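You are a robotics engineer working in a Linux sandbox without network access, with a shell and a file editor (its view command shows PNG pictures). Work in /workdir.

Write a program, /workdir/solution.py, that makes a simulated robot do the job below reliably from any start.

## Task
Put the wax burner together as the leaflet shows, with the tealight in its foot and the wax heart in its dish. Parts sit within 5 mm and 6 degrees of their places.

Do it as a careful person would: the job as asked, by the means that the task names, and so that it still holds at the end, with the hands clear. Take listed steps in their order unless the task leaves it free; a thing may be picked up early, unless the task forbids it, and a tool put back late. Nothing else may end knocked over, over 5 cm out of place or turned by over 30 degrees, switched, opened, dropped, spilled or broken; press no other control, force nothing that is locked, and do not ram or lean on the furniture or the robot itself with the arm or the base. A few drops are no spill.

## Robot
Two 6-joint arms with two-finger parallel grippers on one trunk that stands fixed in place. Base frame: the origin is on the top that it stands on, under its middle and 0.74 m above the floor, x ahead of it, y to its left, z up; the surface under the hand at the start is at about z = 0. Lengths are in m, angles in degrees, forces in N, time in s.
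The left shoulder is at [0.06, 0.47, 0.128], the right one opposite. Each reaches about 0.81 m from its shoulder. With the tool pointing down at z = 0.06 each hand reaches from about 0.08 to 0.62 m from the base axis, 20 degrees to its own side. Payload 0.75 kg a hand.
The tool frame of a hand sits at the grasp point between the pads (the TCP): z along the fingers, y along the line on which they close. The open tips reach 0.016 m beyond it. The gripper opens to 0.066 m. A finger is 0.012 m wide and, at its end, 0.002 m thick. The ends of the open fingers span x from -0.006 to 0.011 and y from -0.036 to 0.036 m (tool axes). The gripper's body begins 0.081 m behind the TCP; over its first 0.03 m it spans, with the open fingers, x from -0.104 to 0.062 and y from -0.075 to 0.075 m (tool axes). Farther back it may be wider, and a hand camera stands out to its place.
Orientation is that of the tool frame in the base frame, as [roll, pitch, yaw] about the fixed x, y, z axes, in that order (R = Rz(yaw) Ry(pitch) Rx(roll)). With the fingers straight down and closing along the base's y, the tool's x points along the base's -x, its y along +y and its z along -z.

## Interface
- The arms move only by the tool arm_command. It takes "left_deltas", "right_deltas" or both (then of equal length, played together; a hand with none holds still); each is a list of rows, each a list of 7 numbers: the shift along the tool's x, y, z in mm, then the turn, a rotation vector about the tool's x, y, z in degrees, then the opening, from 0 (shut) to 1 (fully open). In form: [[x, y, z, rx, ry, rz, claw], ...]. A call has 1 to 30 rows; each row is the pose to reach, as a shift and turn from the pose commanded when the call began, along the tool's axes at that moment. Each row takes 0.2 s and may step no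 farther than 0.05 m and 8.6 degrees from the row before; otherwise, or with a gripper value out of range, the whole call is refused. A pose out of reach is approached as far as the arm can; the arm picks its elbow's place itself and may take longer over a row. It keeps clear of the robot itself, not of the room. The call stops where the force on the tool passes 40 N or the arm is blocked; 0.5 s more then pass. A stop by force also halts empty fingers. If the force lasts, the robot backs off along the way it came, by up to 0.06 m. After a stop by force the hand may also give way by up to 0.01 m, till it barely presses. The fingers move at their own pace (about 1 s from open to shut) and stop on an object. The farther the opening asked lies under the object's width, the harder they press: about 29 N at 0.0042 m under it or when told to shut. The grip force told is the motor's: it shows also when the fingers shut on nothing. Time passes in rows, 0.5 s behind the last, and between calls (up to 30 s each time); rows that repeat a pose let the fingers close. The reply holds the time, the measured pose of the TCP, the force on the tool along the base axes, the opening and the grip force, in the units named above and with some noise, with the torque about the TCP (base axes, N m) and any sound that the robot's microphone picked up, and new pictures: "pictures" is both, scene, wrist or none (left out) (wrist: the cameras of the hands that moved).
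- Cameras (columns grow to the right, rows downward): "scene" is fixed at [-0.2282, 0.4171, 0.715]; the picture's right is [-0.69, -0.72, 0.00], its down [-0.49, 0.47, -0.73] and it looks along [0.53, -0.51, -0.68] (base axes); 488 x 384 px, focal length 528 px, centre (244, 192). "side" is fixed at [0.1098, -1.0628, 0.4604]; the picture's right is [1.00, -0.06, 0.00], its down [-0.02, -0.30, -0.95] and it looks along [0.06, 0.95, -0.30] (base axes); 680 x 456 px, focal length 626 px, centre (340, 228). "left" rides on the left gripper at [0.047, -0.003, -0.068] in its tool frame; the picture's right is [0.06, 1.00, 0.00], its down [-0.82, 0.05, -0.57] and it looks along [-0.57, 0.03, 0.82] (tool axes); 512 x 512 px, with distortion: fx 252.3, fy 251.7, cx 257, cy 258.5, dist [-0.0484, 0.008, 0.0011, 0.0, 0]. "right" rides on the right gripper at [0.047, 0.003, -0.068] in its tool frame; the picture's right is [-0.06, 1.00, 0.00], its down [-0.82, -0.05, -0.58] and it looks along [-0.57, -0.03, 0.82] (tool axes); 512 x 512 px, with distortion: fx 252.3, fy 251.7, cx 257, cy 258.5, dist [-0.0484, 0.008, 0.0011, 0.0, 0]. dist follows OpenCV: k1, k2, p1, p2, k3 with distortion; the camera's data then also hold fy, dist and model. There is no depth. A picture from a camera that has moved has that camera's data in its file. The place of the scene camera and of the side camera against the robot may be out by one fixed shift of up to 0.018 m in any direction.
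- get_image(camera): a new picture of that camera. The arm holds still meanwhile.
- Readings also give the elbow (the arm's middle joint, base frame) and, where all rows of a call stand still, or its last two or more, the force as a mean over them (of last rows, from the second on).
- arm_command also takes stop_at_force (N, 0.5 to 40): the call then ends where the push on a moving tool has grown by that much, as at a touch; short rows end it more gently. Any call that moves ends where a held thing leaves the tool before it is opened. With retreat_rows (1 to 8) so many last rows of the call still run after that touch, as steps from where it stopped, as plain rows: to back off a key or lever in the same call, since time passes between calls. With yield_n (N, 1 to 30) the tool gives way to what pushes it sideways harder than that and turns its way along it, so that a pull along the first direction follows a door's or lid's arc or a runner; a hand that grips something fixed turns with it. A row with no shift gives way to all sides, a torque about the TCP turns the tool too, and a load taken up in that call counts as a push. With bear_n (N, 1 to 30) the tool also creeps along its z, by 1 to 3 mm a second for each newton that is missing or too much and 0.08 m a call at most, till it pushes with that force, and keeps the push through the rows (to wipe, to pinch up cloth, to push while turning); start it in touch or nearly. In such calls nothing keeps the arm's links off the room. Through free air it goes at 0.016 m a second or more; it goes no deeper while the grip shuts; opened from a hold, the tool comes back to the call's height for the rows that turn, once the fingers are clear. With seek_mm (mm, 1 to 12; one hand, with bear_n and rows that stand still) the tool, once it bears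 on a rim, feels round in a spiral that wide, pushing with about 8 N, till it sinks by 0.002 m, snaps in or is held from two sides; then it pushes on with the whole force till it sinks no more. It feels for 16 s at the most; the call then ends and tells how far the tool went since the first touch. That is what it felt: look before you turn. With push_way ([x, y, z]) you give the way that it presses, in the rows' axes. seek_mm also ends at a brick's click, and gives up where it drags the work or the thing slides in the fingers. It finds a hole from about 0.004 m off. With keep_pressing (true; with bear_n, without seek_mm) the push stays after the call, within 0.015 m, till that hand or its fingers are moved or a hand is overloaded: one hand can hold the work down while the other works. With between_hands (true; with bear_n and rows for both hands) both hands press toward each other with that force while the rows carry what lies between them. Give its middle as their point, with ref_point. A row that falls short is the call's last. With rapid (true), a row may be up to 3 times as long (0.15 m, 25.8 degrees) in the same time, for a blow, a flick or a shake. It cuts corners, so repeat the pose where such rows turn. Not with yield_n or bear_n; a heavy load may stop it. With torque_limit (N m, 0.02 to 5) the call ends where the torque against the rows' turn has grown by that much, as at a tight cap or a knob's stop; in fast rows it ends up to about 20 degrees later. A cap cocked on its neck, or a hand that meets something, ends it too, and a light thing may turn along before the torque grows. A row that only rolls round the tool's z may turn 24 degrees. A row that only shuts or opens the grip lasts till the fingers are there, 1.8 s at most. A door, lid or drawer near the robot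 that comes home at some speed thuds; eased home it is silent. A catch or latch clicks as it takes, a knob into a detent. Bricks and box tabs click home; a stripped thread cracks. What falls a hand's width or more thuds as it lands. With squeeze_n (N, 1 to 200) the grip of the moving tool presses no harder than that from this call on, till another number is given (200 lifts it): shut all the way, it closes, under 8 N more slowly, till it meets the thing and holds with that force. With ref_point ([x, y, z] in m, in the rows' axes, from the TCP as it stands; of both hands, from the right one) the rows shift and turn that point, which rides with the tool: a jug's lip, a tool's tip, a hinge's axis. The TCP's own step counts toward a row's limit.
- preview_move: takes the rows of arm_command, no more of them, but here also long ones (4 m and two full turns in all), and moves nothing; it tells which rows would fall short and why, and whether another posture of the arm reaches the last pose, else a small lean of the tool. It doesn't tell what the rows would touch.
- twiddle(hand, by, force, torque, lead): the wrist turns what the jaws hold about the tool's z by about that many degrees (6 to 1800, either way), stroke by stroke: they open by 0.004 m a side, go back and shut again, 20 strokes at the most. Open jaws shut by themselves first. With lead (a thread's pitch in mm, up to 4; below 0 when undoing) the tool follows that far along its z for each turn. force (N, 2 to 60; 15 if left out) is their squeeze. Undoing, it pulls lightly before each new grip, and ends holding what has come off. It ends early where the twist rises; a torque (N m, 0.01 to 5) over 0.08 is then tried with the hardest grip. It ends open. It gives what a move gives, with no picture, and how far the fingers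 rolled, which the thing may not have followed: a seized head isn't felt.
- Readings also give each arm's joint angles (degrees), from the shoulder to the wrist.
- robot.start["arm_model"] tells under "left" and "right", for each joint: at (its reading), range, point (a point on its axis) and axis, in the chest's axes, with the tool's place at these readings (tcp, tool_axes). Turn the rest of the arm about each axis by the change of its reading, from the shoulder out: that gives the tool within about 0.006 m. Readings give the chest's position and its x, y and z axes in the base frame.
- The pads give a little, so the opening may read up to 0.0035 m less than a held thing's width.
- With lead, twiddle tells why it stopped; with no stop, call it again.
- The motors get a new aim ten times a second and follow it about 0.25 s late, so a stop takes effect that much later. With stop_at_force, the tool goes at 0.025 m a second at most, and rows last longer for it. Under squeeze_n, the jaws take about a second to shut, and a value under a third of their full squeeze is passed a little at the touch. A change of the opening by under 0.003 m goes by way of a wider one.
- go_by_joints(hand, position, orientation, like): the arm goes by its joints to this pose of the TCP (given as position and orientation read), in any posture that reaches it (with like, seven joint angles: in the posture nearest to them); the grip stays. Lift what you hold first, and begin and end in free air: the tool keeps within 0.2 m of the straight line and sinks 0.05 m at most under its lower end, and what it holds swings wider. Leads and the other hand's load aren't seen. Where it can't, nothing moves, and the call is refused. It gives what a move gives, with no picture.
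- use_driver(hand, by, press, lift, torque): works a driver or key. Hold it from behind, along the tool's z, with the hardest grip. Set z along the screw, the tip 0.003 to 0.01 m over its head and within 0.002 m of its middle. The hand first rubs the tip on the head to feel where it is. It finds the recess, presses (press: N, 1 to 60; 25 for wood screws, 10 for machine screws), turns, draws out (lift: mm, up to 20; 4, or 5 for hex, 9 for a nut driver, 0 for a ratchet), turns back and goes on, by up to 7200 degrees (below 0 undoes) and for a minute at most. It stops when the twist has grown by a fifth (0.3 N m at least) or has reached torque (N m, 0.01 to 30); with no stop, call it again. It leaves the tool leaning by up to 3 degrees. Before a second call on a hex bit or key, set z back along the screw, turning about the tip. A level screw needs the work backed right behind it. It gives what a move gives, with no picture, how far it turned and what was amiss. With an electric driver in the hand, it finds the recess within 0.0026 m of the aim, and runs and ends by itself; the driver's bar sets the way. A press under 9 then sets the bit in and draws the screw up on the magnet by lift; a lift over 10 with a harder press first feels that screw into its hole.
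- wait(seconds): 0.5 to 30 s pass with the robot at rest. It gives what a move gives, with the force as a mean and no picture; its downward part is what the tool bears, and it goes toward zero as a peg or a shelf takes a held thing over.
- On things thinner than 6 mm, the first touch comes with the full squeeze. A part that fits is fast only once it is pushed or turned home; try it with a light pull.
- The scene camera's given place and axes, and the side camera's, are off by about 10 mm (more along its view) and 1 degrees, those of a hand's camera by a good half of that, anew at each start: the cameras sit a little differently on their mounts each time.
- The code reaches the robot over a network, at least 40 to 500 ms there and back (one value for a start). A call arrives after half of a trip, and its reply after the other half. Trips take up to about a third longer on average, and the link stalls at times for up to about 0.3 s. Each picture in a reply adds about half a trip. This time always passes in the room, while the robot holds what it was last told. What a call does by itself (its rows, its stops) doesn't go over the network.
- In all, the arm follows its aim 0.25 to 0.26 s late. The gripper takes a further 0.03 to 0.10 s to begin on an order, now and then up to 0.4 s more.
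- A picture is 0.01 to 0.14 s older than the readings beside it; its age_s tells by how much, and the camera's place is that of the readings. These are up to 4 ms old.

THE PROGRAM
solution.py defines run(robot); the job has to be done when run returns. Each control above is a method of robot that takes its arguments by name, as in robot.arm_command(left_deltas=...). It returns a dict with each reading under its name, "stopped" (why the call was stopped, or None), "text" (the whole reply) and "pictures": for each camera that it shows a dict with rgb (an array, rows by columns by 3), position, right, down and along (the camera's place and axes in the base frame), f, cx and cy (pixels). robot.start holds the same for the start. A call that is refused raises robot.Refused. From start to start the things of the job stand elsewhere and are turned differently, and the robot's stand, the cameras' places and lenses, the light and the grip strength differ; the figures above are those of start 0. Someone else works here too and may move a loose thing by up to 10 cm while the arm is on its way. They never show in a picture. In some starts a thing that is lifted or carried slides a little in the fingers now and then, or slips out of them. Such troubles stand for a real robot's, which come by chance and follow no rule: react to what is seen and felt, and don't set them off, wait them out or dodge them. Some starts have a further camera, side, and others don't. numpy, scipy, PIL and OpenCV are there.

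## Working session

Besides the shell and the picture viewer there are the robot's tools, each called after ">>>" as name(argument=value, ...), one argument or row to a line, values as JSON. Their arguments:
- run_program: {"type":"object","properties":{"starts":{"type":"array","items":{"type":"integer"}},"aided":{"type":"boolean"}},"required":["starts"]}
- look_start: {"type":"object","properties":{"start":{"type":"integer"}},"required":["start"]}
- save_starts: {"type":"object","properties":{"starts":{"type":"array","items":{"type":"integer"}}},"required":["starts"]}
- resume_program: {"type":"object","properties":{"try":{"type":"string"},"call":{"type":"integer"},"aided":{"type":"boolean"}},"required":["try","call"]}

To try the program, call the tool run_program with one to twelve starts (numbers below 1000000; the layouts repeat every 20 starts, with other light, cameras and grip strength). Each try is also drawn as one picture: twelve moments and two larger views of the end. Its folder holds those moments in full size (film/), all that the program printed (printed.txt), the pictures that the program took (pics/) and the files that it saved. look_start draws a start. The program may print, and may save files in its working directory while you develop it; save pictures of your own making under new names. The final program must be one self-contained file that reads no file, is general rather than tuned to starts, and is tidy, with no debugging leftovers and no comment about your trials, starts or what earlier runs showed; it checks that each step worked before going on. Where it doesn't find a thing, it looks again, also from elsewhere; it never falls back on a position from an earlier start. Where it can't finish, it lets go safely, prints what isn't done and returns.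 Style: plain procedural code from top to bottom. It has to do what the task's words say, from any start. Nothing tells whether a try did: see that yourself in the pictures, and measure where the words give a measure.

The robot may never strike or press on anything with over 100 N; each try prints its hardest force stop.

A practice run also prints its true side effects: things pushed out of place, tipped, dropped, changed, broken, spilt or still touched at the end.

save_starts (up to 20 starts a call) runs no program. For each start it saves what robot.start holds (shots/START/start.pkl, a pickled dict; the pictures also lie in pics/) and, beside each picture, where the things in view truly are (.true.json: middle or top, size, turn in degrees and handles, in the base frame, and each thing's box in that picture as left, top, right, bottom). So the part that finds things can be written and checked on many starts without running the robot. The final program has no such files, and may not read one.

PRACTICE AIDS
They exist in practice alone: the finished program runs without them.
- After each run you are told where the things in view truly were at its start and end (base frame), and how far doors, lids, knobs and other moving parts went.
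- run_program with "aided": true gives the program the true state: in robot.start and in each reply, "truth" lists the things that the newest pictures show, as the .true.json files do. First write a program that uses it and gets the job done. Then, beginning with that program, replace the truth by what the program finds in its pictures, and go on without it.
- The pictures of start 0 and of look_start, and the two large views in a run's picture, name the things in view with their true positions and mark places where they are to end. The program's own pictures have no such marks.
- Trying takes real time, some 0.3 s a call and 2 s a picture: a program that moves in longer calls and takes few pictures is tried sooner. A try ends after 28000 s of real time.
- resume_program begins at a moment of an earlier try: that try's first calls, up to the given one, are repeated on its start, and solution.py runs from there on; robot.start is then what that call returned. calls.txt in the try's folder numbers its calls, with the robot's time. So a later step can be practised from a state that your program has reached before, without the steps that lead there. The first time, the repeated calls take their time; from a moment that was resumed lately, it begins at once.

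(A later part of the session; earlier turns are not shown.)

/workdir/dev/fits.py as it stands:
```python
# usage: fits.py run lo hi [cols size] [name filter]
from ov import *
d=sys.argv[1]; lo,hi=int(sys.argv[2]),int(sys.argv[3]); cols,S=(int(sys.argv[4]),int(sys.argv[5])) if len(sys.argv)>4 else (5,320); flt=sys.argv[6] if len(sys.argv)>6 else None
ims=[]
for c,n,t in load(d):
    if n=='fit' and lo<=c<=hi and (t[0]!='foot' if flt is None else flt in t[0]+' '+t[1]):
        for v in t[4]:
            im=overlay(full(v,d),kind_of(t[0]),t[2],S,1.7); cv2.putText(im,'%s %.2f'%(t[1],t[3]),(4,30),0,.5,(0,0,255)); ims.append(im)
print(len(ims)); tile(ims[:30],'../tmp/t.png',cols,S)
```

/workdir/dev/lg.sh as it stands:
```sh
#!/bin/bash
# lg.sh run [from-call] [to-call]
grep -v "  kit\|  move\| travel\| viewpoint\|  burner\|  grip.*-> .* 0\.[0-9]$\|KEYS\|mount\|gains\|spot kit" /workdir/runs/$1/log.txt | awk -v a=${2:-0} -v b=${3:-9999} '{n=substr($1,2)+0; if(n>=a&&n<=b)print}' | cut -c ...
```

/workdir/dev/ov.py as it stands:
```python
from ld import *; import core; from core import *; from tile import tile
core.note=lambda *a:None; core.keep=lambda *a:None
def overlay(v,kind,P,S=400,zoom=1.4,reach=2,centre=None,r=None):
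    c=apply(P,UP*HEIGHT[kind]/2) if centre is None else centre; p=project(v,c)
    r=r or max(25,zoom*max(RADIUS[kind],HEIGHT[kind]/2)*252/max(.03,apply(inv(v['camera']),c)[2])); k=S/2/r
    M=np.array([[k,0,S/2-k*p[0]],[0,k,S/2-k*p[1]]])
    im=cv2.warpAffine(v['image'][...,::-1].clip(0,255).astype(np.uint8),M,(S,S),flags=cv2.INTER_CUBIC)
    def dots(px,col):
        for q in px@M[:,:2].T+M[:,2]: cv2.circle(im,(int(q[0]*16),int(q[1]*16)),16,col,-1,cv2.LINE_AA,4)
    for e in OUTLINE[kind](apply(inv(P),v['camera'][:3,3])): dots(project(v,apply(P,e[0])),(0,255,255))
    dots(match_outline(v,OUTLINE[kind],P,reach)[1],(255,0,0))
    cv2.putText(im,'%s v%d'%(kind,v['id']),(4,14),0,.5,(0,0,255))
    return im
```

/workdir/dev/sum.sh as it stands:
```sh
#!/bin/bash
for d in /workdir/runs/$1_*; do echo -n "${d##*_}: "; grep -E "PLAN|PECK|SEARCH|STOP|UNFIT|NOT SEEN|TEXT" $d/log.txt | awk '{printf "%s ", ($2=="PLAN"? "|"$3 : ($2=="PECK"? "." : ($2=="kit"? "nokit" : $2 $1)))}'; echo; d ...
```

>>> run_program(
  starts=[20,22,23,25,26,27,28,30,31,33,34,35],
  aided=true,
)

```text
start 20: the program ran to its end; ended at 746 s after 285 calls; force stops 0; side effects: none; picture: runs/015_start20/film.png
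truly, at the start (base frame, m): white tealight middle [0.28, -0.239, 0.017], turned 4.0 degrees; brass leg middle [0.203, 0.17, 0.058], turned -90.0 degrees; brass leg middle [0.203, 0.225, 0.058], turned -90.0 degrees; brass leg middle [0.203, 0.28, 0.058], turned -90.0 degrees; wooden ring middle [0.323, 0.225, 0.027], turned -60.0 degrees; green wax dish middle [0.289, -0.161, 0.024], turned 91.0 degrees; large pink wax heart middle [0.163, -0.039, 0.017], turned -38.0 degrees; burner foot middle [0.273, 0.04, 0.02], turned -90.0 degrees; wax burner board middle [0.273, 0.04, 0.013], turned -90.0 degrees; wax burner leaflet middle [0.531, 0.049, 0.133], turned -91.0 degrees
truly, at the end (base frame, m): white tealight middle [0.274, 0.039, 0.032], turned 93.0 degrees; brass leg middle [0.25, 0.0, 0.065], turned -91.0 degrees; brass leg middle [0.319, 0.04, 0.065], turned -89.0 degrees; brass leg middle [0.251, 0.08, 0.065], turned -89.0 degrees; wooden ring middle [0.273, 0.04, 0.107], turned -90.0 degrees; green wax dish middle [0.274, 0.04, 0.116], turned 89.0 degrees; large pink wax heart middle [0.274, 0.039, 0.115], turned -90.0 degrees; burner foot middle [0.273, 0.04, 0.02], turned -90.0 degrees; wax burner board middle [0.273, 0.04, 0.013], turned -90.0 degrees; wax burner leaflet middle [0.531, 0.049, 0.133], turned -91.0 degrees
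The wax burner is put together.

start 22: the program ran to its end; ended at 1002 s after 338 calls; force stops 0; side effects: none; picture: runs/015_start22/film.png
truly, at the start (base frame, m): white tealight middle [0.252, -0.017, 0.017], turned -51.0 degrees; brass leg middle [0.153, 0.22, 0.058], turned -90.0 degrees; brass leg middle [0.153, 0.275, 0.058], turned -90.0 degrees; brass leg middle [0.153, 0.33, 0.058], turned -90.0 degrees; wooden ring middle [0.273, 0.275, 0.027], turned -60.0 degrees; green wax dish middle [0.216, -0.131, 0.024], turned 118.0 degrees; large pink wax heart middle [0.124, -0.184, 0.017], turned 86.0 degrees; wax burner leaflet middle [0.469, 0.033, 0.133], turned -90.0 degrees; burner foot middle [0.223, 0.09, 0.02], turned -90.0 degrees; wax burner board middle [0.223, 0.09, 0.013], turned -90.0 degrees
truly, at the end (base frame, m): white tealight middle [0.224, 0.09, 0.032], turned -66.0 degrees; brass leg middle [0.2, 0.05, 0.065], turned -90.0 degrees; brass leg middle [0.269, 0.09, 0.065], turned -89.0 degrees; brass leg middle [0.2, 0.13, 0.065], turned 13.0 degrees; wooden ring middle [0.223, 0.09, 0.107], turned -90.0 degrees; green wax dish middle [0.222, 0.09, 0.116], turned 110.0 degrees; large pink wax heart middle [0.223, 0.089, 0.115], turned -86.0 degrees; burner foot middle [0.223, 0.09, 0.02], turned -90.0 degrees; wax burner board middle [0.223, 0.09, 0.013], turned -90.0 degrees; wax burner leaflet middle [0.469, 0.033, 0.133], turned -90.0 degrees
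The wax burner is put together.

start 23: the program ran to its end; ended at 728 s after 267 calls; force stops 0; side effects: none; picture: runs/015_start23/film.png
truly, at the start (base frame, m): white tealight middle [0.347, -0.008, 0.017], turned 43.0 degrees; brass leg middle [0.153, 0.17, 0.058], turned -90.0 degrees; brass leg middle [0.153, 0.225, 0.058], turned -90.0 degrees; brass leg middle [0.153, 0.28, 0.058], turned -90.0 degrees; wooden ring middle [0.273, 0.225, 0.027], turned -60.0 degrees; green wax dish middle [0.279, -0.211, 0.024], turned 71.0 degrees; large pink wax heart middle [0.087, -0.184, 0.015], turned 44.0 degrees; wax burner leaflet middle [0.483, 0.04, 0.133], turned -90.0 degrees; burner foot middle [0.223, 0.04, 0.02], turned -90.0 degrees; wax burner board middle [0.223, 0.04, 0.013], turned -90.0 degrees
truly, at the end (base frame, m): white tealight middle [0.223, 0.04, 0.032], turned 14.0 degrees; brass leg middle [0.2, 0.0, 0.065], turned -90.0 degrees; brass leg middle [0.269, 0.04, 0.065], turned -75.0 degrees; brass leg middle [0.2, 0.08, 0.065], turned -113.0 degrees; wooden ring middle [0.223, 0.04, 0.107], turned -90.0 degrees; green wax dish middle [0.223, 0.04, 0.116], turned 120.0 degrees; large pink wax heart middle [0.223, 0.04, 0.115], turned -89.0 degrees; burner foot middle [0.223, 0.04, 0.02], turned -90.0 degrees; wax burner leaflet middle [0.483, 0.04, 0.133], turned -90.0 degrees; wax burner board middle [0.223, 0.04, 0.013], turned -90.0 degrees
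The wax burner is put together.

start 25: the program ran to its end; ended at 837 s after 301 calls; force stops 0; side effects: none; picture: runs/015_start25/film.png
truly, at the start (base frame, m): white tealight middle [0.114, -0.245, 0.017], turned 1.0 degrees; brass leg middle [0.153, 0.17, 0.058], turned -90.0 degrees; brass leg middle [0.153, 0.225, 0.058], turned -90.0 degrees; brass leg middle [0.153, 0.28, 0.058], turned -90.0 degrees; wooden ring middle [0.273, 0.225, 0.027], turned -60.0 degrees; green wax dish middle [0.238, -0.194, 0.024], turned 150.0 degrees; large pink wax heart middle [0.112, -0.187, 0.017], turned -115.0 degrees; wax burner leaflet middle [0.473, 0.004, 0.133], turned -91.0 degrees; burner foot middle [0.223, 0.04, 0.02], turned -90.0 degrees; wax burner board middle [0.223, 0.04, 0.013], turned -90.0 degrees
truly, at the end (base frame, m): white tealight middle [0.223, 0.041, 0.032], turned 0.0 degrees; brass leg middle [0.2, 0.0, 0.065], turned -90.0 degrees; brass leg middle [0.269, 0.041, 0.065], turned -75.0 degrees; brass leg middle [0.2, 0.08, 0.065], turned -90.0 degrees; wooden ring middle [0.223, 0.04, 0.107], turned -90.0 degrees; green wax dish middle [0.222, 0.04, 0.116], turned 150.0 degrees; large pink wax heart middle [0.222, 0.039, 0.115], turned -89.0 degrees; burner foot middle [0.223, 0.04, 0.02], turned -90.0 degrees; wax burner board middle [0.223, 0.04, 0.013], turned -90.0 degrees; wax burner leaflet middle [0.473, 0.004, 0.133], turned -91.0 degrees
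The wax burner is put together.

start 26: the program ran to its end; ended at 754 s after 258 calls; force stops 0; side effects: none; picture: runs/015_start26/film.png
truly, at the start (base frame, m): white tealight middle [0.104, 0.196, 0.017], turned 121.0 degrees; brass leg middle [0.153, 0.17, 0.058], turned -90.0 degrees; brass leg middle [0.153, 0.225, 0.058], turned -90.0 degrees; brass leg middle [0.153, 0.28, 0.058], turned -90.0 degrees; wooden ring middle [0.273, 0.225, 0.027], turned -60.0 degrees; green wax dish middle [0.316, -0.089, 0.024], turned -96.0 degrees; large pink wax heart middle [0.115, -0.158, 0.017], turned 58.0 degrees
truly, at the end (base frame, m): white tealight middle [0.224, 0.04, 0.032], turned 47.0 degrees; brass leg middle [0.2, 0.0, 0.065], turned -90.0 degrees; brass leg middle [0.269, 0.04, 0.065], turned -75.0 degrees; brass leg middle [0.2, 0.08, 0.065], turned -105.0 degrees; wooden ring middle [0.223, 0.04, 0.107], turned -90.0 degrees; green wax dish middle [0.223, 0.04, 0.116], turned -75.0 degrees; large pink wax heart middle [0.223, 0.04, 0.115], turned -89.0 degrees; wax burner leaflet middle [0.475, -0.032, 0.133], turned -90.0 degrees; burner foot middle [0.223, 0.04, 0.02], turned -90.0 degrees; wax burner board middle [0.223, 0.04, 0.013], turned -90.0 degrees
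The wax burner is put together.

start 27: the program ran to its end; ended at 865 s after 285 calls; force stops 0; side effects: none; picture: runs/015_start27/film.png
truly, at the start (base frame, m): white tealight middle [0.138, 0.042, 0.015], turned -120.0 degrees; brass leg middle [0.203, 0.07, 0.058], turned -90.0 degrees; brass leg middle [0.203, 0.125, 0.058], turned -90.0 degrees; brass leg middle [0.203, 0.18, 0.058], turned -90.0 degrees; wooden ring middle [0.323, 0.125, 0.027], turned -60.0 degrees; green wax dish middle [0.293, -0.29, 0.024], turned -76.0 degrees; large pink wax heart middle [0.184, -0.353, 0.017], turned -92.0 degrees; burner foot middle [0.273, -0.06, 0.02], turned -90.0 degrees; wax burner board middle [0.273, -0.06, 0.013], turned -90.0 degrees; wax burner leaflet middle [0.529, -0.052, 0.133], turned -91.0 degrees
truly, at the end (base frame, m): white tealight middle [0.272, -0.06, 0.032], turned -78.0 degrees; brass leg middle [0.25, -0.1, 0.065], turned -105.0 degrees; brass leg middle [0.319, -0.06, 0.065], turned -90.0 degrees; brass leg middle [0.25, -0.02, 0.065], turned -105.0 degrees; wooden ring middle [0.273, -0.06, 0.107], turned -90.0 degrees; green wax dish middle [0.273, -0.059, 0.116], turned -60.0 degrees; large pink wax heart middle [0.273, -0.059, 0.115], turned -89.0 degrees; burner foot middle [0.273, -0.06, 0.02], turned -90.0 degrees; wax burner board middle [0.273, -0.06, 0.013], turned -90.0 degrees; wax burner leaflet middle [0.529, -0.052, 0.133], turned -91.0 degrees
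The wax burner is put together.

start 28: the program ran to its end; ended at 708 s after 269 calls; force stops 0; side effects: none; picture: runs/015_start28/film.png
truly, at the start (base frame, m): white tealight middle [0.137, -0.314, 0.016], turned 168.0 degrees; brass leg middle [0.153, 0.12, 0.058], turned -90.0 degrees; brass leg middle [0.153, 0.175, 0.058], turned -90.0 degrees; brass leg middle [0.153, 0.23, 0.058], turned -90.0 degrees; wooden ring middle [0.273, 0.175, 0.027], turned -60.0 degrees; green wax dish middle [0.313, -0.177, 0.024], turned -172.0 degrees; large pink wax heart middle [0.105, 0.07, 0.017], turned 31.0 degrees; wax burner leaflet middle [0.483, -0.01, 0.133], turned -90.0 degrees; burner foot middle [0.223, -0.01, 0.02], turned -90.0 degrees; wax burner board middle [0.223, -0.01, 0.013], turned -90.0 degrees
truly, at the end (base frame, m): white tealight middle [0.223, -0.01, 0.032], turned 105.0 degrees; brass leg middle [0.2, -0.05, 0.065], turned -90.0 degrees; brass leg middle [0.269, -0.01, 0.065], turned -75.0 degrees; brass leg middle [0.2, 0.031, 0.065], turned -105.0 degrees; wooden ring middle [0.223, -0.01, 0.107], turned -90.0 degrees; green wax dish middle [0.222, -0.011, 0.116], turned -138.0 degrees; large pink wax heart middle [0.222, -0.01, 0.115], turned -89.0 degrees; burner foot middle [0.223, -0.01, 0.02], turned -90.0 degrees; wax burner leaflet middle [0.483, -0.01, 0.133], turned -90.0 degrees; wax burner board middle [0.223, -0.01, 0.013], turned -90.0 degrees
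The wax burner is put together.

start 30: the program ran to its end; ended at 770 s after 304 calls; force stops 0; side effects: none; picture: runs/015_start30/film.png
truly, at the start (base frame, m): white tealight middle [0.192, -0.09, 0.017], turned 60.0 degrees; brass leg middle [0.153, 0.22, 0.058], turned -90.0 degrees; brass leg middle [0.153, 0.275, 0.058], turned -90.0 degrees; brass leg middle [0.153, 0.33, 0.058], turned -90.0 degrees; wooden ring middle [0.273, 0.275, 0.027], turned -60.0 degrees; green wax dish middle [0.084, -0.191, 0.022], turned -97.0 degrees; large pink wax heart middle [0.272, -0.178, 0.017], turned -53.0 degrees; wax burner leaflet middle [0.474, 0.031, 0.133], turned -88.0 degrees; burner foot middle [0.223, 0.09, 0.02], turned -90.0 degrees; wax burner board middle [0.223, 0.09, 0.013], turned -90.0 degrees
truly, at the end (base frame, m): white tealight middle [0.223, 0.089, 0.032], turned 61.0 degrees; brass leg middle [0.2, 0.049, 0.065], turned -90.0 degrees; brass leg middle [0.269, 0.089, 0.065], turned -90.0 degrees; brass leg middle [0.2, 0.129, 0.065], turned -104.0 degrees; wooden ring middle [0.223, 0.089, 0.107], turned -90.0 degrees; green wax dish middle [0.223, 0.088, 0.116], turned -169.0 degrees; large pink wax heart middle [0.223, 0.089, 0.115], turned -88.0 degrees; burner foot middle [0.223, 0.089, 0.02], turned -90.0 degrees; wax burner board middle [0.223, 0.09, 0.013], turned -90.0 degrees; wax burner leaflet middle [0.474, 0.031, 0.133], turned -88.0 degrees
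The wax burner is put together.

start 31: the program ran to its end; ended at 904 s after 306 calls; force stops 0; side effects: none; picture: runs/015_start31/film.png
truly, at the start (base frame, m): white tealight middle [0.136, 0.165, 0.014], turned -27.0 degrees; brass leg middle [0.203, 0.12, 0.058], turned -90.0 degrees; brass leg middle [0.203, 0.175, 0.058], turned -90.0 degrees; brass leg middle [0.203, 0.23, 0.058], turned -90.0 degrees; wooden ring middle [0.323, 0.175, 0.027], turned -60.0 degrees; green wax dish middle [0.338, -0.253, 0.024], turned 33.0 degrees; large pink wax heart middle [0.156, -0.155, 0.017], turned 180.0 degrees; burner foot middle [0.273, -0.01, 0.02], turned -90.0 degrees; wax burner board middle [0.273, -0.01, 0.013], turned -90.0 degrees; wax burner leaflet middle [0.527, 0.046, 0.133], turned -92.0 degrees
truly, at the end (base frame, m): white tealight middle [0.274, -0.01, 0.032], turned 78.0 degrees; brass leg middle [0.25, -0.05, 0.065], turned -89.0 degrees; brass leg middle [0.319, -0.01, 0.065], turned -102.0 degrees; brass leg middle [0.25, 0.03, 0.065], turned -90.0 degrees; wooden ring middle [0.273, -0.01, 0.107], turned -90.0 degrees; green wax dish middle [0.274, -0.01, 0.116], turned 58.0 degrees; large pink wax heart middle [0.271, -0.01, 0.115], turned -93.0 degrees; wax burner leaflet middle [0.527, 0.046, 0.133], turned -92.0 degrees; burner foot middle [0.273, -0.01, 0.02], turned -90.0 degrees; wax burner board middle [0.273, -0.01, 0.013], turned -90.0 degrees
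The wax burner is put together.

start 33: the program ran to its end; ended at 954 s after 346 calls; force stops 0; side effects: none; picture: runs/015_start33/film.png
truly, at the start (base frame, m): white tealight middle [0.159, -0.005, 0.017], turned -30.0 degrees; brass leg middle [0.203, 0.22, 0.058], turned -90.0 degrees; brass leg middle [0.203, 0.275, 0.058], turned -90.0 degrees; brass leg middle [0.203, 0.33, 0.058], turned -90.0 degrees; wooden ring middle [0.323, 0.275, 0.027], turned -60.0 degrees; green wax dish middle [0.338, -0.18, 0.024], turned 66.0 degrees; large pink wax heart middle [0.109, 0.098, 0.008], turned -33.0 degrees; burner foot middle [0.273, 0.09, 0.02], turned -90.0 degrees; wax burner leaflet middle [0.526, 0.111, 0.133], turned -91.0 degrees; wax burner board middle [0.273, 0.09, 0.013], turned -90.0 degrees
truly, at the end (base frame, m): white tealight middle [0.274, 0.093, 0.032], turned -15.0 degrees; brass leg middle [0.25, 0.053, 0.065], turned -90.0 degrees; brass leg middle [0.319, 0.093, 0.065], turned -87.0 degrees; brass leg middle [0.25, 0.133, 0.065], turned -106.0 degrees; wooden ring middle [0.273, 0.093, 0.107], turned -90.0 degrees; green wax dish middle [0.273, 0.093, 0.116], turned 35.0 degrees; large pink wax heart middle [0.274, 0.093, 0.115], turned -92.0 degrees; burner foot middle [0.273, 0.093, 0.02], turned -90.0 degrees; wax burner board middle [0.273, 0.09, 0.013], turned -90.0 degrees; wax burner leaflet middle [0.526, 0.111, 0.133], turned -91.0 degrees
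The wax burner is put together.

start 34: the program ran to its end; ended at 721 s after 266 calls; force stops 0; side effects: none; picture: runs/015_start34/film.png
truly, at the start (base frame, m): white tealight middle [0.281, -0.255, 0.017], turned -177.0 degrees; brass leg middle [0.253, 0.17, 0.058], turned -90.0 degrees; brass leg middle [0.253, 0.225, 0.058], turned -90.0 degrees; brass leg middle [0.253, 0.28, 0.058], turned -90.0 degrees; wooden ring middle [0.373, 0.225, 0.027], turned -60.0 degrees; green wax dish middle [0.397, -0.225, 0.024], turned -109.0 degrees; large pink wax heart middle [0.211, 0.002, 0.017], turned -14.0 degrees; burner foot middle [0.323, 0.04, 0.02], turned -90.0 degrees; wax burner board middle [0.323, 0.04, 0.013], turned -90.0 degrees; wax burner leaflet middle [0.571, 0.064, 0.133], turned -89.0 degrees
truly, at the end (base frame, m): white tealight middle [0.323, 0.04, 0.032], turned -174.0 degrees; brass leg middle [0.3, 0.0, 0.065], turned -90.0 degrees; brass leg middle [0.369, 0.04, 0.065], turned -89.0 degrees; brass leg middle [0.3, 0.08, 0.065], turned -104.0 degrees; wooden ring middle [0.323, 0.04, 0.107], turned -90.0 degrees; green wax dish middle [0.323, 0.039, 0.116], turned -105.0 degrees; large pink wax heart middle [0.322, 0.04, 0.115], turned -89.0 degrees; burner foot middle [0.323, 0.04, 0.02], turned -90.0 degrees; wax burner board middle [0.323, 0.04, 0.013], turned -90.0 degrees; wax burner leaflet middle [0.571, 0.064, 0.133], turned -89.0 degrees
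The wax burner is put together.

start 35: the program ran to its end; ended at 721 s after 249 calls; force stops 0; side effects: none; picture: runs/015_start35/film.png
truly, at the start (base frame, m): white tealight middle [0.193, -0.217, 0.017], turned 174.0 degrees; brass leg middle [0.153, 0.12, 0.058], turned -90.0 degrees; brass leg middle [0.153, 0.175, 0.058], turned -90.0 degrees; brass leg middle [0.153, 0.23, 0.058], turned -90.0 degrees; wooden ring middle [0.273, 0.175, 0.027], turned -60.0 degrees; green wax dish middle [0.29, -0.287, 0.024], turned 55.0 degrees; large pink wax heart middle [0.346, -0.039, 0.017], turned 68.0 degrees; wax burner leaflet middle [0.483, -0.01, 0.133], turned -90.0 degrees; burner foot middle [0.223, -0.01, 0.02], turned -90.0 degrees; wax burner board middle [0.223, -0.01, 0.013], turned -90.0 degrees
truly, at the end (base frame, m): white tealight middle [0.224, -0.01, 0.032], turned 174.0 degrees; brass leg middle [0.2, -0.05, 0.065], turned -90.0 degrees; brass leg middle [0.269, -0.01, 0.065], turned -90.0 degrees; brass leg middle [0.2, 0.03, 0.065], turned -90.0 degrees; wooden ring middle [0.223, -0.01, 0.107], turned -90.0 degrees; green wax dish middle [0.222, -0.01, 0.116], turned 82.0 degrees; large pink wax heart middle [0.222, -0.01, 0.115], turned -90.0 degrees; wax burner leaflet middle [0.483, -0.01, 0.133], turned -90.0 degrees; burner foot middle [0.223, -0.01, 0.02], turned -90.0 degrees; wax burner board middle [0.223, -0.01, 0.013], turned -90.0 degrees
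The wax burner is put together.
```

```bash
cd /workdir/dev && cp ../solution.py ../tmp/sol_015.py && rm -rf ../tmp/src_015 && cp -r ../src ../tmp/src_015; ./sum.sh 015 | sed 's/nokit //g' | cut -c1-220; cat > slid.sh <<'E'
#!/bin/bash
for d in /workdir/runs/$1_*; do grep -h WATCH $d/log.txt | python3 -c "
import sys,re
import numpy as np
for l in sys.stdin:
    m=re.search(r'WATCH (\w+).*score ([\d.]+) slid \((.*)\|(.*)\)',l); a=np.array(m[3].split(),float); b=np.array(m[4].split(),float)
    if np.linalg.norm(a)>3.5 or np.linalg.norm(b)>6 or float(m[2])<.48: print('${d##*_}',l[:5],m[1],m[2],a,b)
"; done
E
chmod +x slid.sh; ./slid.sh 015
```

```text
start20: |tealight . |tealight . . |leg . |leg . |leg . |ring . |dish . |heart . 
start22: |tealight . . |leg . |leg . |leg . |ring . |dish |dish . . |heart |heart . 
start23: |tealight . . |leg . |leg . |leg . |ring . |dish . |heart . 
start25: |tealight . . . . |leg . |leg . |leg . |ring . |dish SEARCH[233] |dish . |heart . 
start26: |tealight . |leg . |leg . |leg . |ring . |dish . |heart . 
start27: |tealight . |leg . |leg . |leg . |ring . |dish TEXT[207] STOP[207] SEARCH[218] |dish . |heart . 
start28: |tealight . . |leg . |leg . |leg . |ring . SEARCH[206] |dish . |heart . 
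start30: |tealight . . . . . |leg . |leg . |leg . |ring . |dish . . |heart . . 
start31: |tealight . |leg . |leg . |leg . |ring . |dish SEARCH[210] |dish . |heart |heart . 
start33: |tealight . . |leg . |leg . |leg . |ring . |dish |dish |dish |dish . |heart . 
start34: |tealight . |leg . |leg . |leg . |ring . |dish . |heart . 
start35: |tealight . |leg . |leg . |leg . |ring . |dish . |heart . 
start22 [241] dish 0.68 [  4.7  -6.3 -10.4] [-10.1  -6.7  -2.5]
start22 [288] heart 0.89 [ 3.7 -1.5 -0.3] [-1.  -1.9 -2.6]
start22 [325] heart 0.85 [ 1.7 -4.6  0.9] [-3.5 -1.5 -3.1]
start23 [61]  tealight 0.77 [ 1.8 -6.  -4.3] [-12.   -2.1  -0.8]
start25 [53]  tealight 0.83 [-0.1 -2.6  1.7] [-7.5  0.3  0. ]
start25 [56]  tealight 0.88 [-0.5 -2.7  2.4] [-6.   1.8 -0. ]
start26 [213] dish 0.71 [-2.2 -3.5  0.9] [-0.   1.6 -0. ]
start28 [223] dish 0.7 [-2.7 -3.1  2.1] [-0.1  2.7 -0. ]
start30 [62]  tealight 1.0 [ 0.4 -1.9  0. ] [-8.  -1.8  0. ]
start30 [65]  tealight 0.97 [ 0.2 -1.1  0.5] [-7.6 -1.1 -0. ]
start30 [69]  tealight 0.93 [ 0.6 -2.2 -0.6] [-6.8 -1.4 -0. ]
start31 [292] heart 0.71 [ 4.3  1.1 -3.9] [  3.9 -11.8  -7. ]
start33 [193] ring 0.64 [ 0.3  3.3 -2.8] [26.7 -0.7 -2.4]
start33 [294] dish 0.76 [ 5.2 -6.  -8. ] [-9.  -2.6  0. ]
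```

```bash
cd /workdir/dev && echo 20; W=135 ./lg.sh 015_start20 30 70; echo 27;  W=200 ./lg.sh 015_start27 198 225; awk '{n=substr($1,2)+0; if(n>=203&&n<=211)print}' ../runs/015_start27/log.txt | grep move | cut -c1-170
```

```text
20
[30] spotted ring 0.93 (50.1 184.6 21.3 | -0.8 -1.1 30.0)
[30] spotted dish 1.0 (16.4 -201.4 8.8 | 0.2 -0.3 0.0)
[30] spotted heart 0.99 (-115.2 -87.1 2.9 | -2.5 -0.5 54.9)
[30] spotted tealight 1.0 (5.8 -289.5 3.1 | 5.1 -0.8 0.0)
[30] CHECKPOINT tealight 94.7
[34] INSPECT tealight (7.2 -279.5 9.2 | -1.2 -0.2 -0.0) 0.97
[34] PLAN tealight right 2.6 grip (1.0 0.0 23.4 | -180.0 10.0 180.0) take (7.6 -278.1 32.6 | -172.5 5.1 119.6) put (0.3 1.0 47.4 | -170
[37]   approach (7.1 -279.7 9.0 | -1.3 0.1 60.0) 1.0 miss [ -3.84   0.11 -45.05]
[39]   approach (7.3 -279.4 8.8 | -1.4 0.1 60.0) 0.95 miss [ -1.63  -0.26 -21.51]
[41]   approach (7.6 -279.6 8.9 | -1.4 0.3 60.0) 0.7 miss [-0.26  0.06 -0.64]
[42]   grip right 0.0 -> 36.9 17.9
[47]    TRUE white tealight [ 1 -2 56] yaw 19.0 tilt 1
[48]   WATCH tealight [-0.58 -1.86 24.37] 2.75 -0.0 score 0.88 slid (-1.2 -0.4 0.7 | 1.5 2.4 -0.0) w 36.9
[51]    TRUE white tealight [ 1  1 36] yaw 19.0 tilt 3
[52]   WATCH tealight [0.38 1.34 4.09] 2.19 0.0 score 0.85 slid (0.3 0.9 -0.4 | 2.0 -1.1 0.0) w 36.9
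[52]   PECK tealight 0 True felt [0.1  0.42 4.52] gap -1.85
[59]    TRUE white tealight [ 0  1 35] yaw 18.0 tilt 10
[61] INSPECT tealight (1.6 2.3 25.8 | 6.3 -7.2 75.2) 0.92
[61] SEATED? tealight [1.55 1.36 1.79] 9.55 0.0
[65] PLAN tealight left 4.19 grip (1.0 0.0 23.4 | -180.0 10.0 180.0) take (-2.1 -1.0 48.7 | 179.2 0.1 -44.8) put (0.5 0.0 47.4 | 171.3 
[70]   approach (1.5 1.2 27.4 | 5.8 -6.7 -134.8) 0.72 miss [  0.97  -1.92 -44.96]
27
[200]   approach (20.2 -230.2 9.3 | -0.2 0.0 60.0) 0.87 miss [  0.1   -2.37 -44.57]
[202]   approach (20.1 -230.0 9.7 | 0.1 0.2 60.0) 0.86 miss [  0.41  -0.83 -20.27]
[204]   approach (20.5 -230.0 9.6 | 0.1 -0.0 60.0) 0.77 miss [-1.11  0.28 -0.59]
[205]   grip right 0.0 -> 2.7 18.1
[207] TEXT stopped in row 12 (right hand): the held thing left the tool; the commanded pose is now the measured one
[207] STOP InterruptedError the right arm has stopped short
[214]    TRUE green wax dish [  -8 -214   24] yaw -76.0 tilt 0
[216] INSPECT dish (-5.2 -209.1 5.0 | -4.5 17.4 62.3) 0.19
[218] SEARCH dish [  18.4 -200.5    0. ] 0.99 (-7.5 -213.9 7.5 | 0.6 -1.2 0.0)
[222] INSPECT dish (-8.2 -214.3 9.4 | -0.1 -0.3 -0.0) 0.91
[203]   move right (-13.2 -207.3 41.7 | 177.0 5.0 120.2) miss (0.6 1.4 0.5 | 0.3 -0.0 -0.1) F [-0.6, -0.6, -0.3] w 23.9
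[204]   kit right [50] [0.5] tool moved (-0.1 -0.2 -0.1 | -0.0 0.0 0.0)
[206]   move right (-12.2 -206.1 72.2 | 177.3 5.0 120.3) miss (-0.3 -0.3 -1.4 | -0.0 0.4 0.2) F [0.4, 1.4, -1.0] w 2.7
[209]   move right (-17.8 -176.6 219.4 | 177.2 4.8 118.4) miss (-1.2 -1.2 -0.6 | -0.0 0.2 0.3) F [1.4, 1.9, 0.8] w 16.0
[210]   move right (-20.2 -177.1 248.7 | 177.2 4.7 118.0) miss (-1.5 -1.1 -1.6 | -0.2 0.1 0.2) F [-1.6, -1.4, -3.2] w 16.0
```

```bash
cd /workdir/dev && echo 33; W=150 ./lg.sh 015_start33 178 300; echo 22;  W=150 ./lg.sh 015_start22 205 256
```

```text
33
[180] INSPECT ring (50.1 185.0 22.7 | 0.4 0.2 30.1) 0.9
[180] PLAN ring left 0.15 grip (45.0 -3.0 14.0 | 180.0 0.0 -90.0) take (90.6 204.9 36.7 | -179.6 -0.2 -120.1) put (45.0 -2.6 117.0 | 180.0 0.0 -90.2)
[183]   approach (50.0 185.0 22.7 | 0.2 0.3 30.5) 0.83 miss [  0.68  -0.3  -44.74]
[185]   approach (50.2 185.0 22.5 | 0.2 0.1 30.5) 0.76 miss [  0.22  -0.4  -20.3 ]
[187]   approach (50.1 185.2 22.6 | 0.0 -0.1 30.3) 0.76 miss [-0.86  0.04  0.47]
[188]   grip left 0.0 -> 20.7 17.8
[192]    TRUE white tealight [ 1  3 32] yaw -15.0 tilt 0
[192]    TRUE brass leg [-23 -41  65] yaw -90.0 tilt 5
[192]    TRUE brass leg [46  3 65] yaw -87.0 tilt 0
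[192]    TRUE brass leg [-23  43  65] yaw -105.0 tilt 0
[192]    TRUE wooden ring [  3   2 131] yaw -92.0 tilt 28
[192]    TRUE burner foot [ 0  3 20] yaw -90.0 tilt 0
[193]   WATCH ring [ 2.45  1.8  24.54] 27.0 -3.29 score 0.64 slid (0.3 3.3 -2.8 | 26.7 -0.7 -2.4) w 21.1
[196]    TRUE brass leg [-23 -37  65] yaw -90.0 tilt 0
[196]    TRUE brass leg [46  4 65] yaw -87.0 tilt 1
[196]    TRUE brass leg [-24  43  65] yaw -105.0 tilt 1
[196]    TRUE wooden ring [ -1   4 109] yaw -89.0 tilt 1
[197]    TRUE brass leg [-23  43  65] yaw -105.0 tilt 1
[197]   WATCH ring [-1.12  1.3   1.75] 0.46 1.1 score 0.68 slid (0.2 -0.2 0.5 | 0.1 0.0 0.7) w 21.1
[197]   PECK ring 0 True felt [-1.3   1.55  1.29] gap 4.88
[203]    TRUE wooden ring [  0   3 107] yaw -90.0 tilt 0
[205] INSPECT ring (0.5 3.2 102.0 | 0.2 -0.1 -0.1) 0.81
[205] SEATED? ring [ 0.06  0.02 -0.96] 0.21 0.05
[205] CHECKPOINT dish 573.3
[210] INSPECT dish (64.8 -270.3 9.9 | 0.1 -0.1 0.0) 0.9
[210] PLAN dish right 0.83 grip (1.0 -40.4 32.3 | -174.0 10.0 180.0) take (85.8 -304.7 42.2 | -169.7 5.8 150.0) put (11.8 -35.6 133.3 | -171.6 8.1 165
[213]   approach (65.2 -269.7 10.3 | -0.3 -0.3 30.0) 0.75 miss [ -3.01   1.86 -43.33]
[215]   approach (65.1 -269.4 10.5 | 0.1 0.0 30.0) 0.82 miss [ -0.28   1.56 -18.98]
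[217]   approach (65.2 -269.7 10.6 | 0.0 0.1 30.0) 0.75 miss [-1.76  1.6  -0.4 ]
[219]   approach (65.3 -269.9 10.5 | 0.1 0.1 30.0) 0.78 miss [ 0.06  1.26 -0.27]
[220]   grip right 0.0 -> 8.7 19.0
[225]    TRUE green wax dish [  67 -274   24] yaw 65.0 tilt 0
[227] INSPECT dish (66.5 -273.8 9.8 | -0.1 -0.3 0.0) 0.96
[233] PLAN dish right 0.84 grip (1.0 -40.4 32.3 | -174.0 10.0 180.0) take (87.5 -308.2 42.3 | -169.9 6.0 150.0) put (11.5 -35.1 133.3 | -171.6 8.1 164
[237]   approach (67.1 -273.4 9.9 | -0.4 -0.4 30.0) 0.76 miss [ -3.27   1.21 -44.96]
[239]   approach (67.1 -273.1 9.9 | -0.1 -0.3 30.0) 0.76 miss [ -1.15   0.82 -19.43]
[241]   approach (67.1 -273.4 10.1 | 0.1 -0.1 30.0) 0.76 miss [-2.03 -0.15  0.25]
[243]   approach (66.9 -273.3 10.2 | 0.1 0.1 30.0) 0.72 miss [0.31 1.01 1.15]
[244]   grip right 0.0 -> 10.3 14.8
[249]    TRUE green wax dish [  70 -278   24] yaw 62.0 tilt 0
[251] INSPECT dish (69.8 -278.3 9.6 | -0.4 -0.3 -0.0) 0.9
[257] PLAN dish right 0.83 grip (1.0 -40.4 32.3 | -174.0 10.0 180.0) take (90.7 -312.6 42.3 | -170.2 6.0 150.0) put (11.4 -34.9 133.3 | -171.6 8.1 164
[261]   approach (70.3 -277.7 9.5 | -0.4 -0.6 30.0) 0.7 miss [ -3.1    1.2  -47.39]
[263]   approach (69.6 -278.0 9.6 | -0.2 -0.2 30.0) 0.8 miss [ -2.64  -0.26 -19.24]
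[265]   approach (69.9 -277.4 9.8 | 0.1 0.1 30.0) 0.72 miss [-0.1   0.15 -0.28]
[266]   grip right 0.0 -> 7.6 20.7
[271]    TRUE green wax dish [  74 -279   24] yaw 55.0 tilt 0
[273] INSPECT dish (73.6 -278.8 9.5 | -0.3 -0.2 -0.0) 0.95
[279] PLAN dish right 0.82 grip (1.0 -40.4 32.3 | -174.0 10.0 180.0) take (94.6 -313.1 42.1 | -170.2 5.9 150.0) put (11.3 -34.7 133.3 | -171.6 8.1 164
[283]   approach (74.5 -278.2 9.3 | -0.5 -0.6 30.0) 0.74 miss [ -5.47   0.96 -44.45]
[285]   approach (74.2 -278.0 9.5 | -0.3 -0.4 30.0) 0.8 miss [ -1.94   0.8  -19.53]
[287]   approach (73.9 -278.1 9.6 | -0.0 -0.1 30.0) 0.71 miss [ 0.45  0.17 -0.51]
[288]   grip right 0.0 -> 6.8 22.5
[293]    TRUE green wax dish [  2  -1 131] yaw 34.0 tilt 10
[294]   WATCH dish [ 1.88 -6.13 15.66] 9.48 0.0 score 0.76 slid (5.2 -6.0 -8.0 | -9.0 -2.6 0.0) w 5.7
[297]    TRUE green wax dish [  0   2 117] yaw 35.0 tilt 1
[298]   WATCH dish [-0.06 -0.02  1.25] 0.6 0.0 score 0.69 slid (0.2 0.2 0.0 | 0.4 -0.5 0.0) w 5.7
[298]   PECK dish 0 True felt [-0.27 -0.26  1.23] gap 8.07
22
[206] INSPECT dish (-7.4 -221.3 9.4 | -0.1 0.2 0.0) 0.85
[206] PLAN dish right 0.46 grip (1.0 -40.4 32.3 | -174.0 10.0 180.0) take (22.0 -249.1 41.6 | -168.8 2.7 135.3) put (21.1 -34.3 133.3 | -169.8 5.7 150
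[209]   approach (-7.0 -220.9 9.2 | -0.1 -0.1 45.0) 0.76 miss [ -2.87   2.08 -45.23]
[211]   approach (-6.8 -221.0 9.1 | -0.1 -0.2 45.0) 0.84 miss [ -2.37   1.65 -19.96]
[213]   approach (-6.8 -220.9 8.8 | 0.2 0.4 45.0) 0.72 miss [-0.05 -0.09 -1.55]
[214]   grip right 0.0 -> 6.9 19.0
[219]    TRUE green wax dish [  -7 -223   24] yaw 121.0 tilt 0
[221] INSPECT dish (-7.5 -223.3 9.4 | -0.1 0.2 0.0) 0.87
[226] PLAN dish right 0.46 grip (1.0 -40.4 32.3 | -174.0 10.0 180.0) take (21.8 -251.0 41.6 | -168.8 2.7 135.3) put (20.8 -34.2 133.3 | -169.8 5.7 150
[230]   approach (-7.3 -222.9 9.1 | -0.2 -0.2 45.0) 0.78 miss [ -3.78   1.65 -44.74]
[232]   approach (-7.1 -222.9 9.2 | -0.1 -0.1 45.0) 0.84 miss [ -1.41   1.12 -20.35]
[234]   approach (-7.3 -222.8 9.0 | 0.1 0.3 45.0) 0.74 miss [-0.59 -0.02 -1.41]
[235]   grip right 0.0 -> 6.8 23.8
[240]    TRUE brass leg [-24 -39  65] yaw -90.0 tilt 2
[240]    TRUE brass leg [-22  41  65] yaw 14.0 tilt 2
[240]    TRUE wooden ring [  0   1 107] yaw -92.0 tilt 0
[240]    TRUE green wax dish [  2  -4 135] yaw 106.0 tilt 14
[241]   WATCH dish [ 3.11 -6.62 18.92] 12.19 -0.0 score 0.68 slid (4.7 -6.3 -10.4 | -10.1 -6.7 -2.5) w 5.2
[244]    TRUE brass leg [-23 -37  65] yaw -90.0 tilt 4
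[244]    TRUE brass leg [46  2 65] yaw -89.0 tilt 3
[244]    TRUE brass leg [-22  42  65] yaw 13.0 tilt 4
[244]    TRUE wooden ring [  1   5 107] yaw -91.0 tilt 2
[244]    TRUE green wax dish [  1   1 124] yaw 107.0 tilt 1
[245]    TRUE brass leg [-22  42  65] yaw 13.0 tilt 3
[245]    TRUE wooden ring [  1   5 107] yaw -91.0 tilt 1
[245]   WATCH dish [0.47 0.03 8.5 ] 0.98 -0.0 score 0.66 slid (-0.4 -1.1 0.2 | -1.4 0.9 0.0) w 5.2
[245]   PECK dish 0 False felt [0.89 1.16 8.33] gap 9.58
[247]    TRUE brass leg [46  0 65] yaw -89.0 tilt 0
[247]    TRUE brass leg [-23  39  65] yaw 13.0 tilt 0
[247]    TRUE green wax dish [  2   0 131] yaw 107.0 tilt 2
[248]   WATCH dish [ 1.5   0.95 15.47] 1.26 -0.0 score 0.6 slid (-0.4 -1.0 0.3 | -1.9 0.4 0.0) w 5.2
[251]    TRUE brass leg [-23 -41  65] yaw -90.0 tilt 1
[251]    TRUE brass leg [46 -1 65] yaw -89.0 tilt 1
[251]    TRUE brass leg [-23  39  65] yaw 13.0 tilt 1
[251]    TRUE wooden ring [  0  -2 107] yaw -90.0 tilt 0
[251]    TRUE green wax dish [ -1  -3 117] yaw 109.0 tilt 0
[252]   WATCH dish [-0.79  0.24  1.08] 0.46 -0.0 score 0.66 slid (0.3 0.6 -0.6 | 0.4 -0.1 -0.0) w 5.2
[252]   PECK dish 1 True felt [-1.04 -0.31  1.7 ] gap 8.23
```

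```bash
cd /workdir/dev && python3 - <<'E'
import glob,re
for d in sorted(glob.glob('../runs/01[2-5]_*')):
    yaw=plan=None
    for l in open(d+'/log.txt'):
        m=re.search(r'TRUE green.*yaw (\S+)',l)
        if m: yaw=float(m[1])
        if 'PLAN' in l: plan=l if 'dish' in l else None
        if plan and 'approach' in l: ap=l
        if plan and 'grip' in l and ' 0.0 ->' in l:
            g=re.search(r'grip \((.*?)\)',plan)[1]; h=float(re.search(r'\| \S+ \S+ (\S+)\)',ap)[1])
            print(d[8:].replace('start',''),g[g.index('|'):],'az',round((h-90-yaw)%360),ap[ap.index('miss'):].strip(),l[l.index('->'):].strip())
E
grep -h "TRUE burner foot\|CHECKPOINT" ../runs/015_start33/log.txt | head -5;  W=150 ./lg.sh 015_start33 34 62
```

```text
[0]    TRUE burner foot [ 0  0 20] yaw -90.0 tilt 0
[30] CHECKPOINT tealight 95.6
[73] CHECKPOINT leg 1 201.5
[106] CHECKPOINT leg 2 298.1
[138] CHECKPOINT leg 3 383.2
[34] INSPECT tealight (-113.8 -98.8 11.5 | -3.0 -0.5 -0.1) 0.7
[34] PLAN tealight left 2.28 grip (3.0 0.0 22.5 | -180.0 0.0 180.0) take (-113.2 -100.5 34.1 | 177.0 0.5 -104.9) put (1.5 -2.6 46.5 | 180.0 0.0 -120.0
[38]   approach (-114.2 -94.8 11.2 | -2.9 -0.5 -75.1) 0.72 miss [ -4.32  -1.29 -44.11]
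[40]   approach (-113.9 -94.8 10.4 | -2.7 -0.6 -75.1) 0.67 miss [ -0.54   0.22 -19.01]
[42]   approach (-113.9 -94.7 9.8 | -2.3 -0.6 -75.0) 0.62 miss [ 1.37 -0.13  1.43]
[44]   approach (-113.8 -95.0 9.7 | -2.5 -0.5 -75.0) 0.65 miss [ 0.   -0.11  1.79]
[46]   approach (-113.8 -95.1 9.3 | -2.5 -0.5 -75.0) 0.65 miss [-1.15  0.5   0.32]
[47]   grip left 0.0 -> 36.8 16.5
[52]    TRUE white tealight [ 1  0 56] yaw -15.0 tilt 3
[53]   WATCH tealight [-0.14  0.75 24.9 ] 2.43 -0.0 score 0.88 slid (-0.4 0.4 -0.2 | 1.7 1.7 0.0) w 36.8
[56]    TRUE white tealight [ 1 -1 36] yaw -15.0 tilt 6
[57]   WATCH tealight [ 0.65 -1.31  4.26] 5.77 -0.0 score 0.68 slid (0.5 -1.0 0.1 | -4.9 -2.4 0.0) w 36.8
[57]   PECK tealight 0 False felt [ 0.16 -0.28  4.12] gap -0.99
[59]    TRUE white tealight [ 0 -1 47] yaw -15.0 tilt 6
[60]    TRUE white tealight [ 1 -1 47] yaw -15.0 tilt 6
[60]   WATCH tealight [ 0.44 -1.36 16.31] 4.62 -0.0 score 0.66 slid (0.5 -0.8 0.4 | -3.6 -2.7 0.0) w 36.8Traceback (most recent call last):
  File "<stdin>", line 11, in <module>
TypeError: unsupported operand type(s) for -: 'float' and 'NoneType'
```

```bash
cd /workdir/dev && python3 fits.py 015_start33 286 298 3 400 dish
```

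```text
5
```

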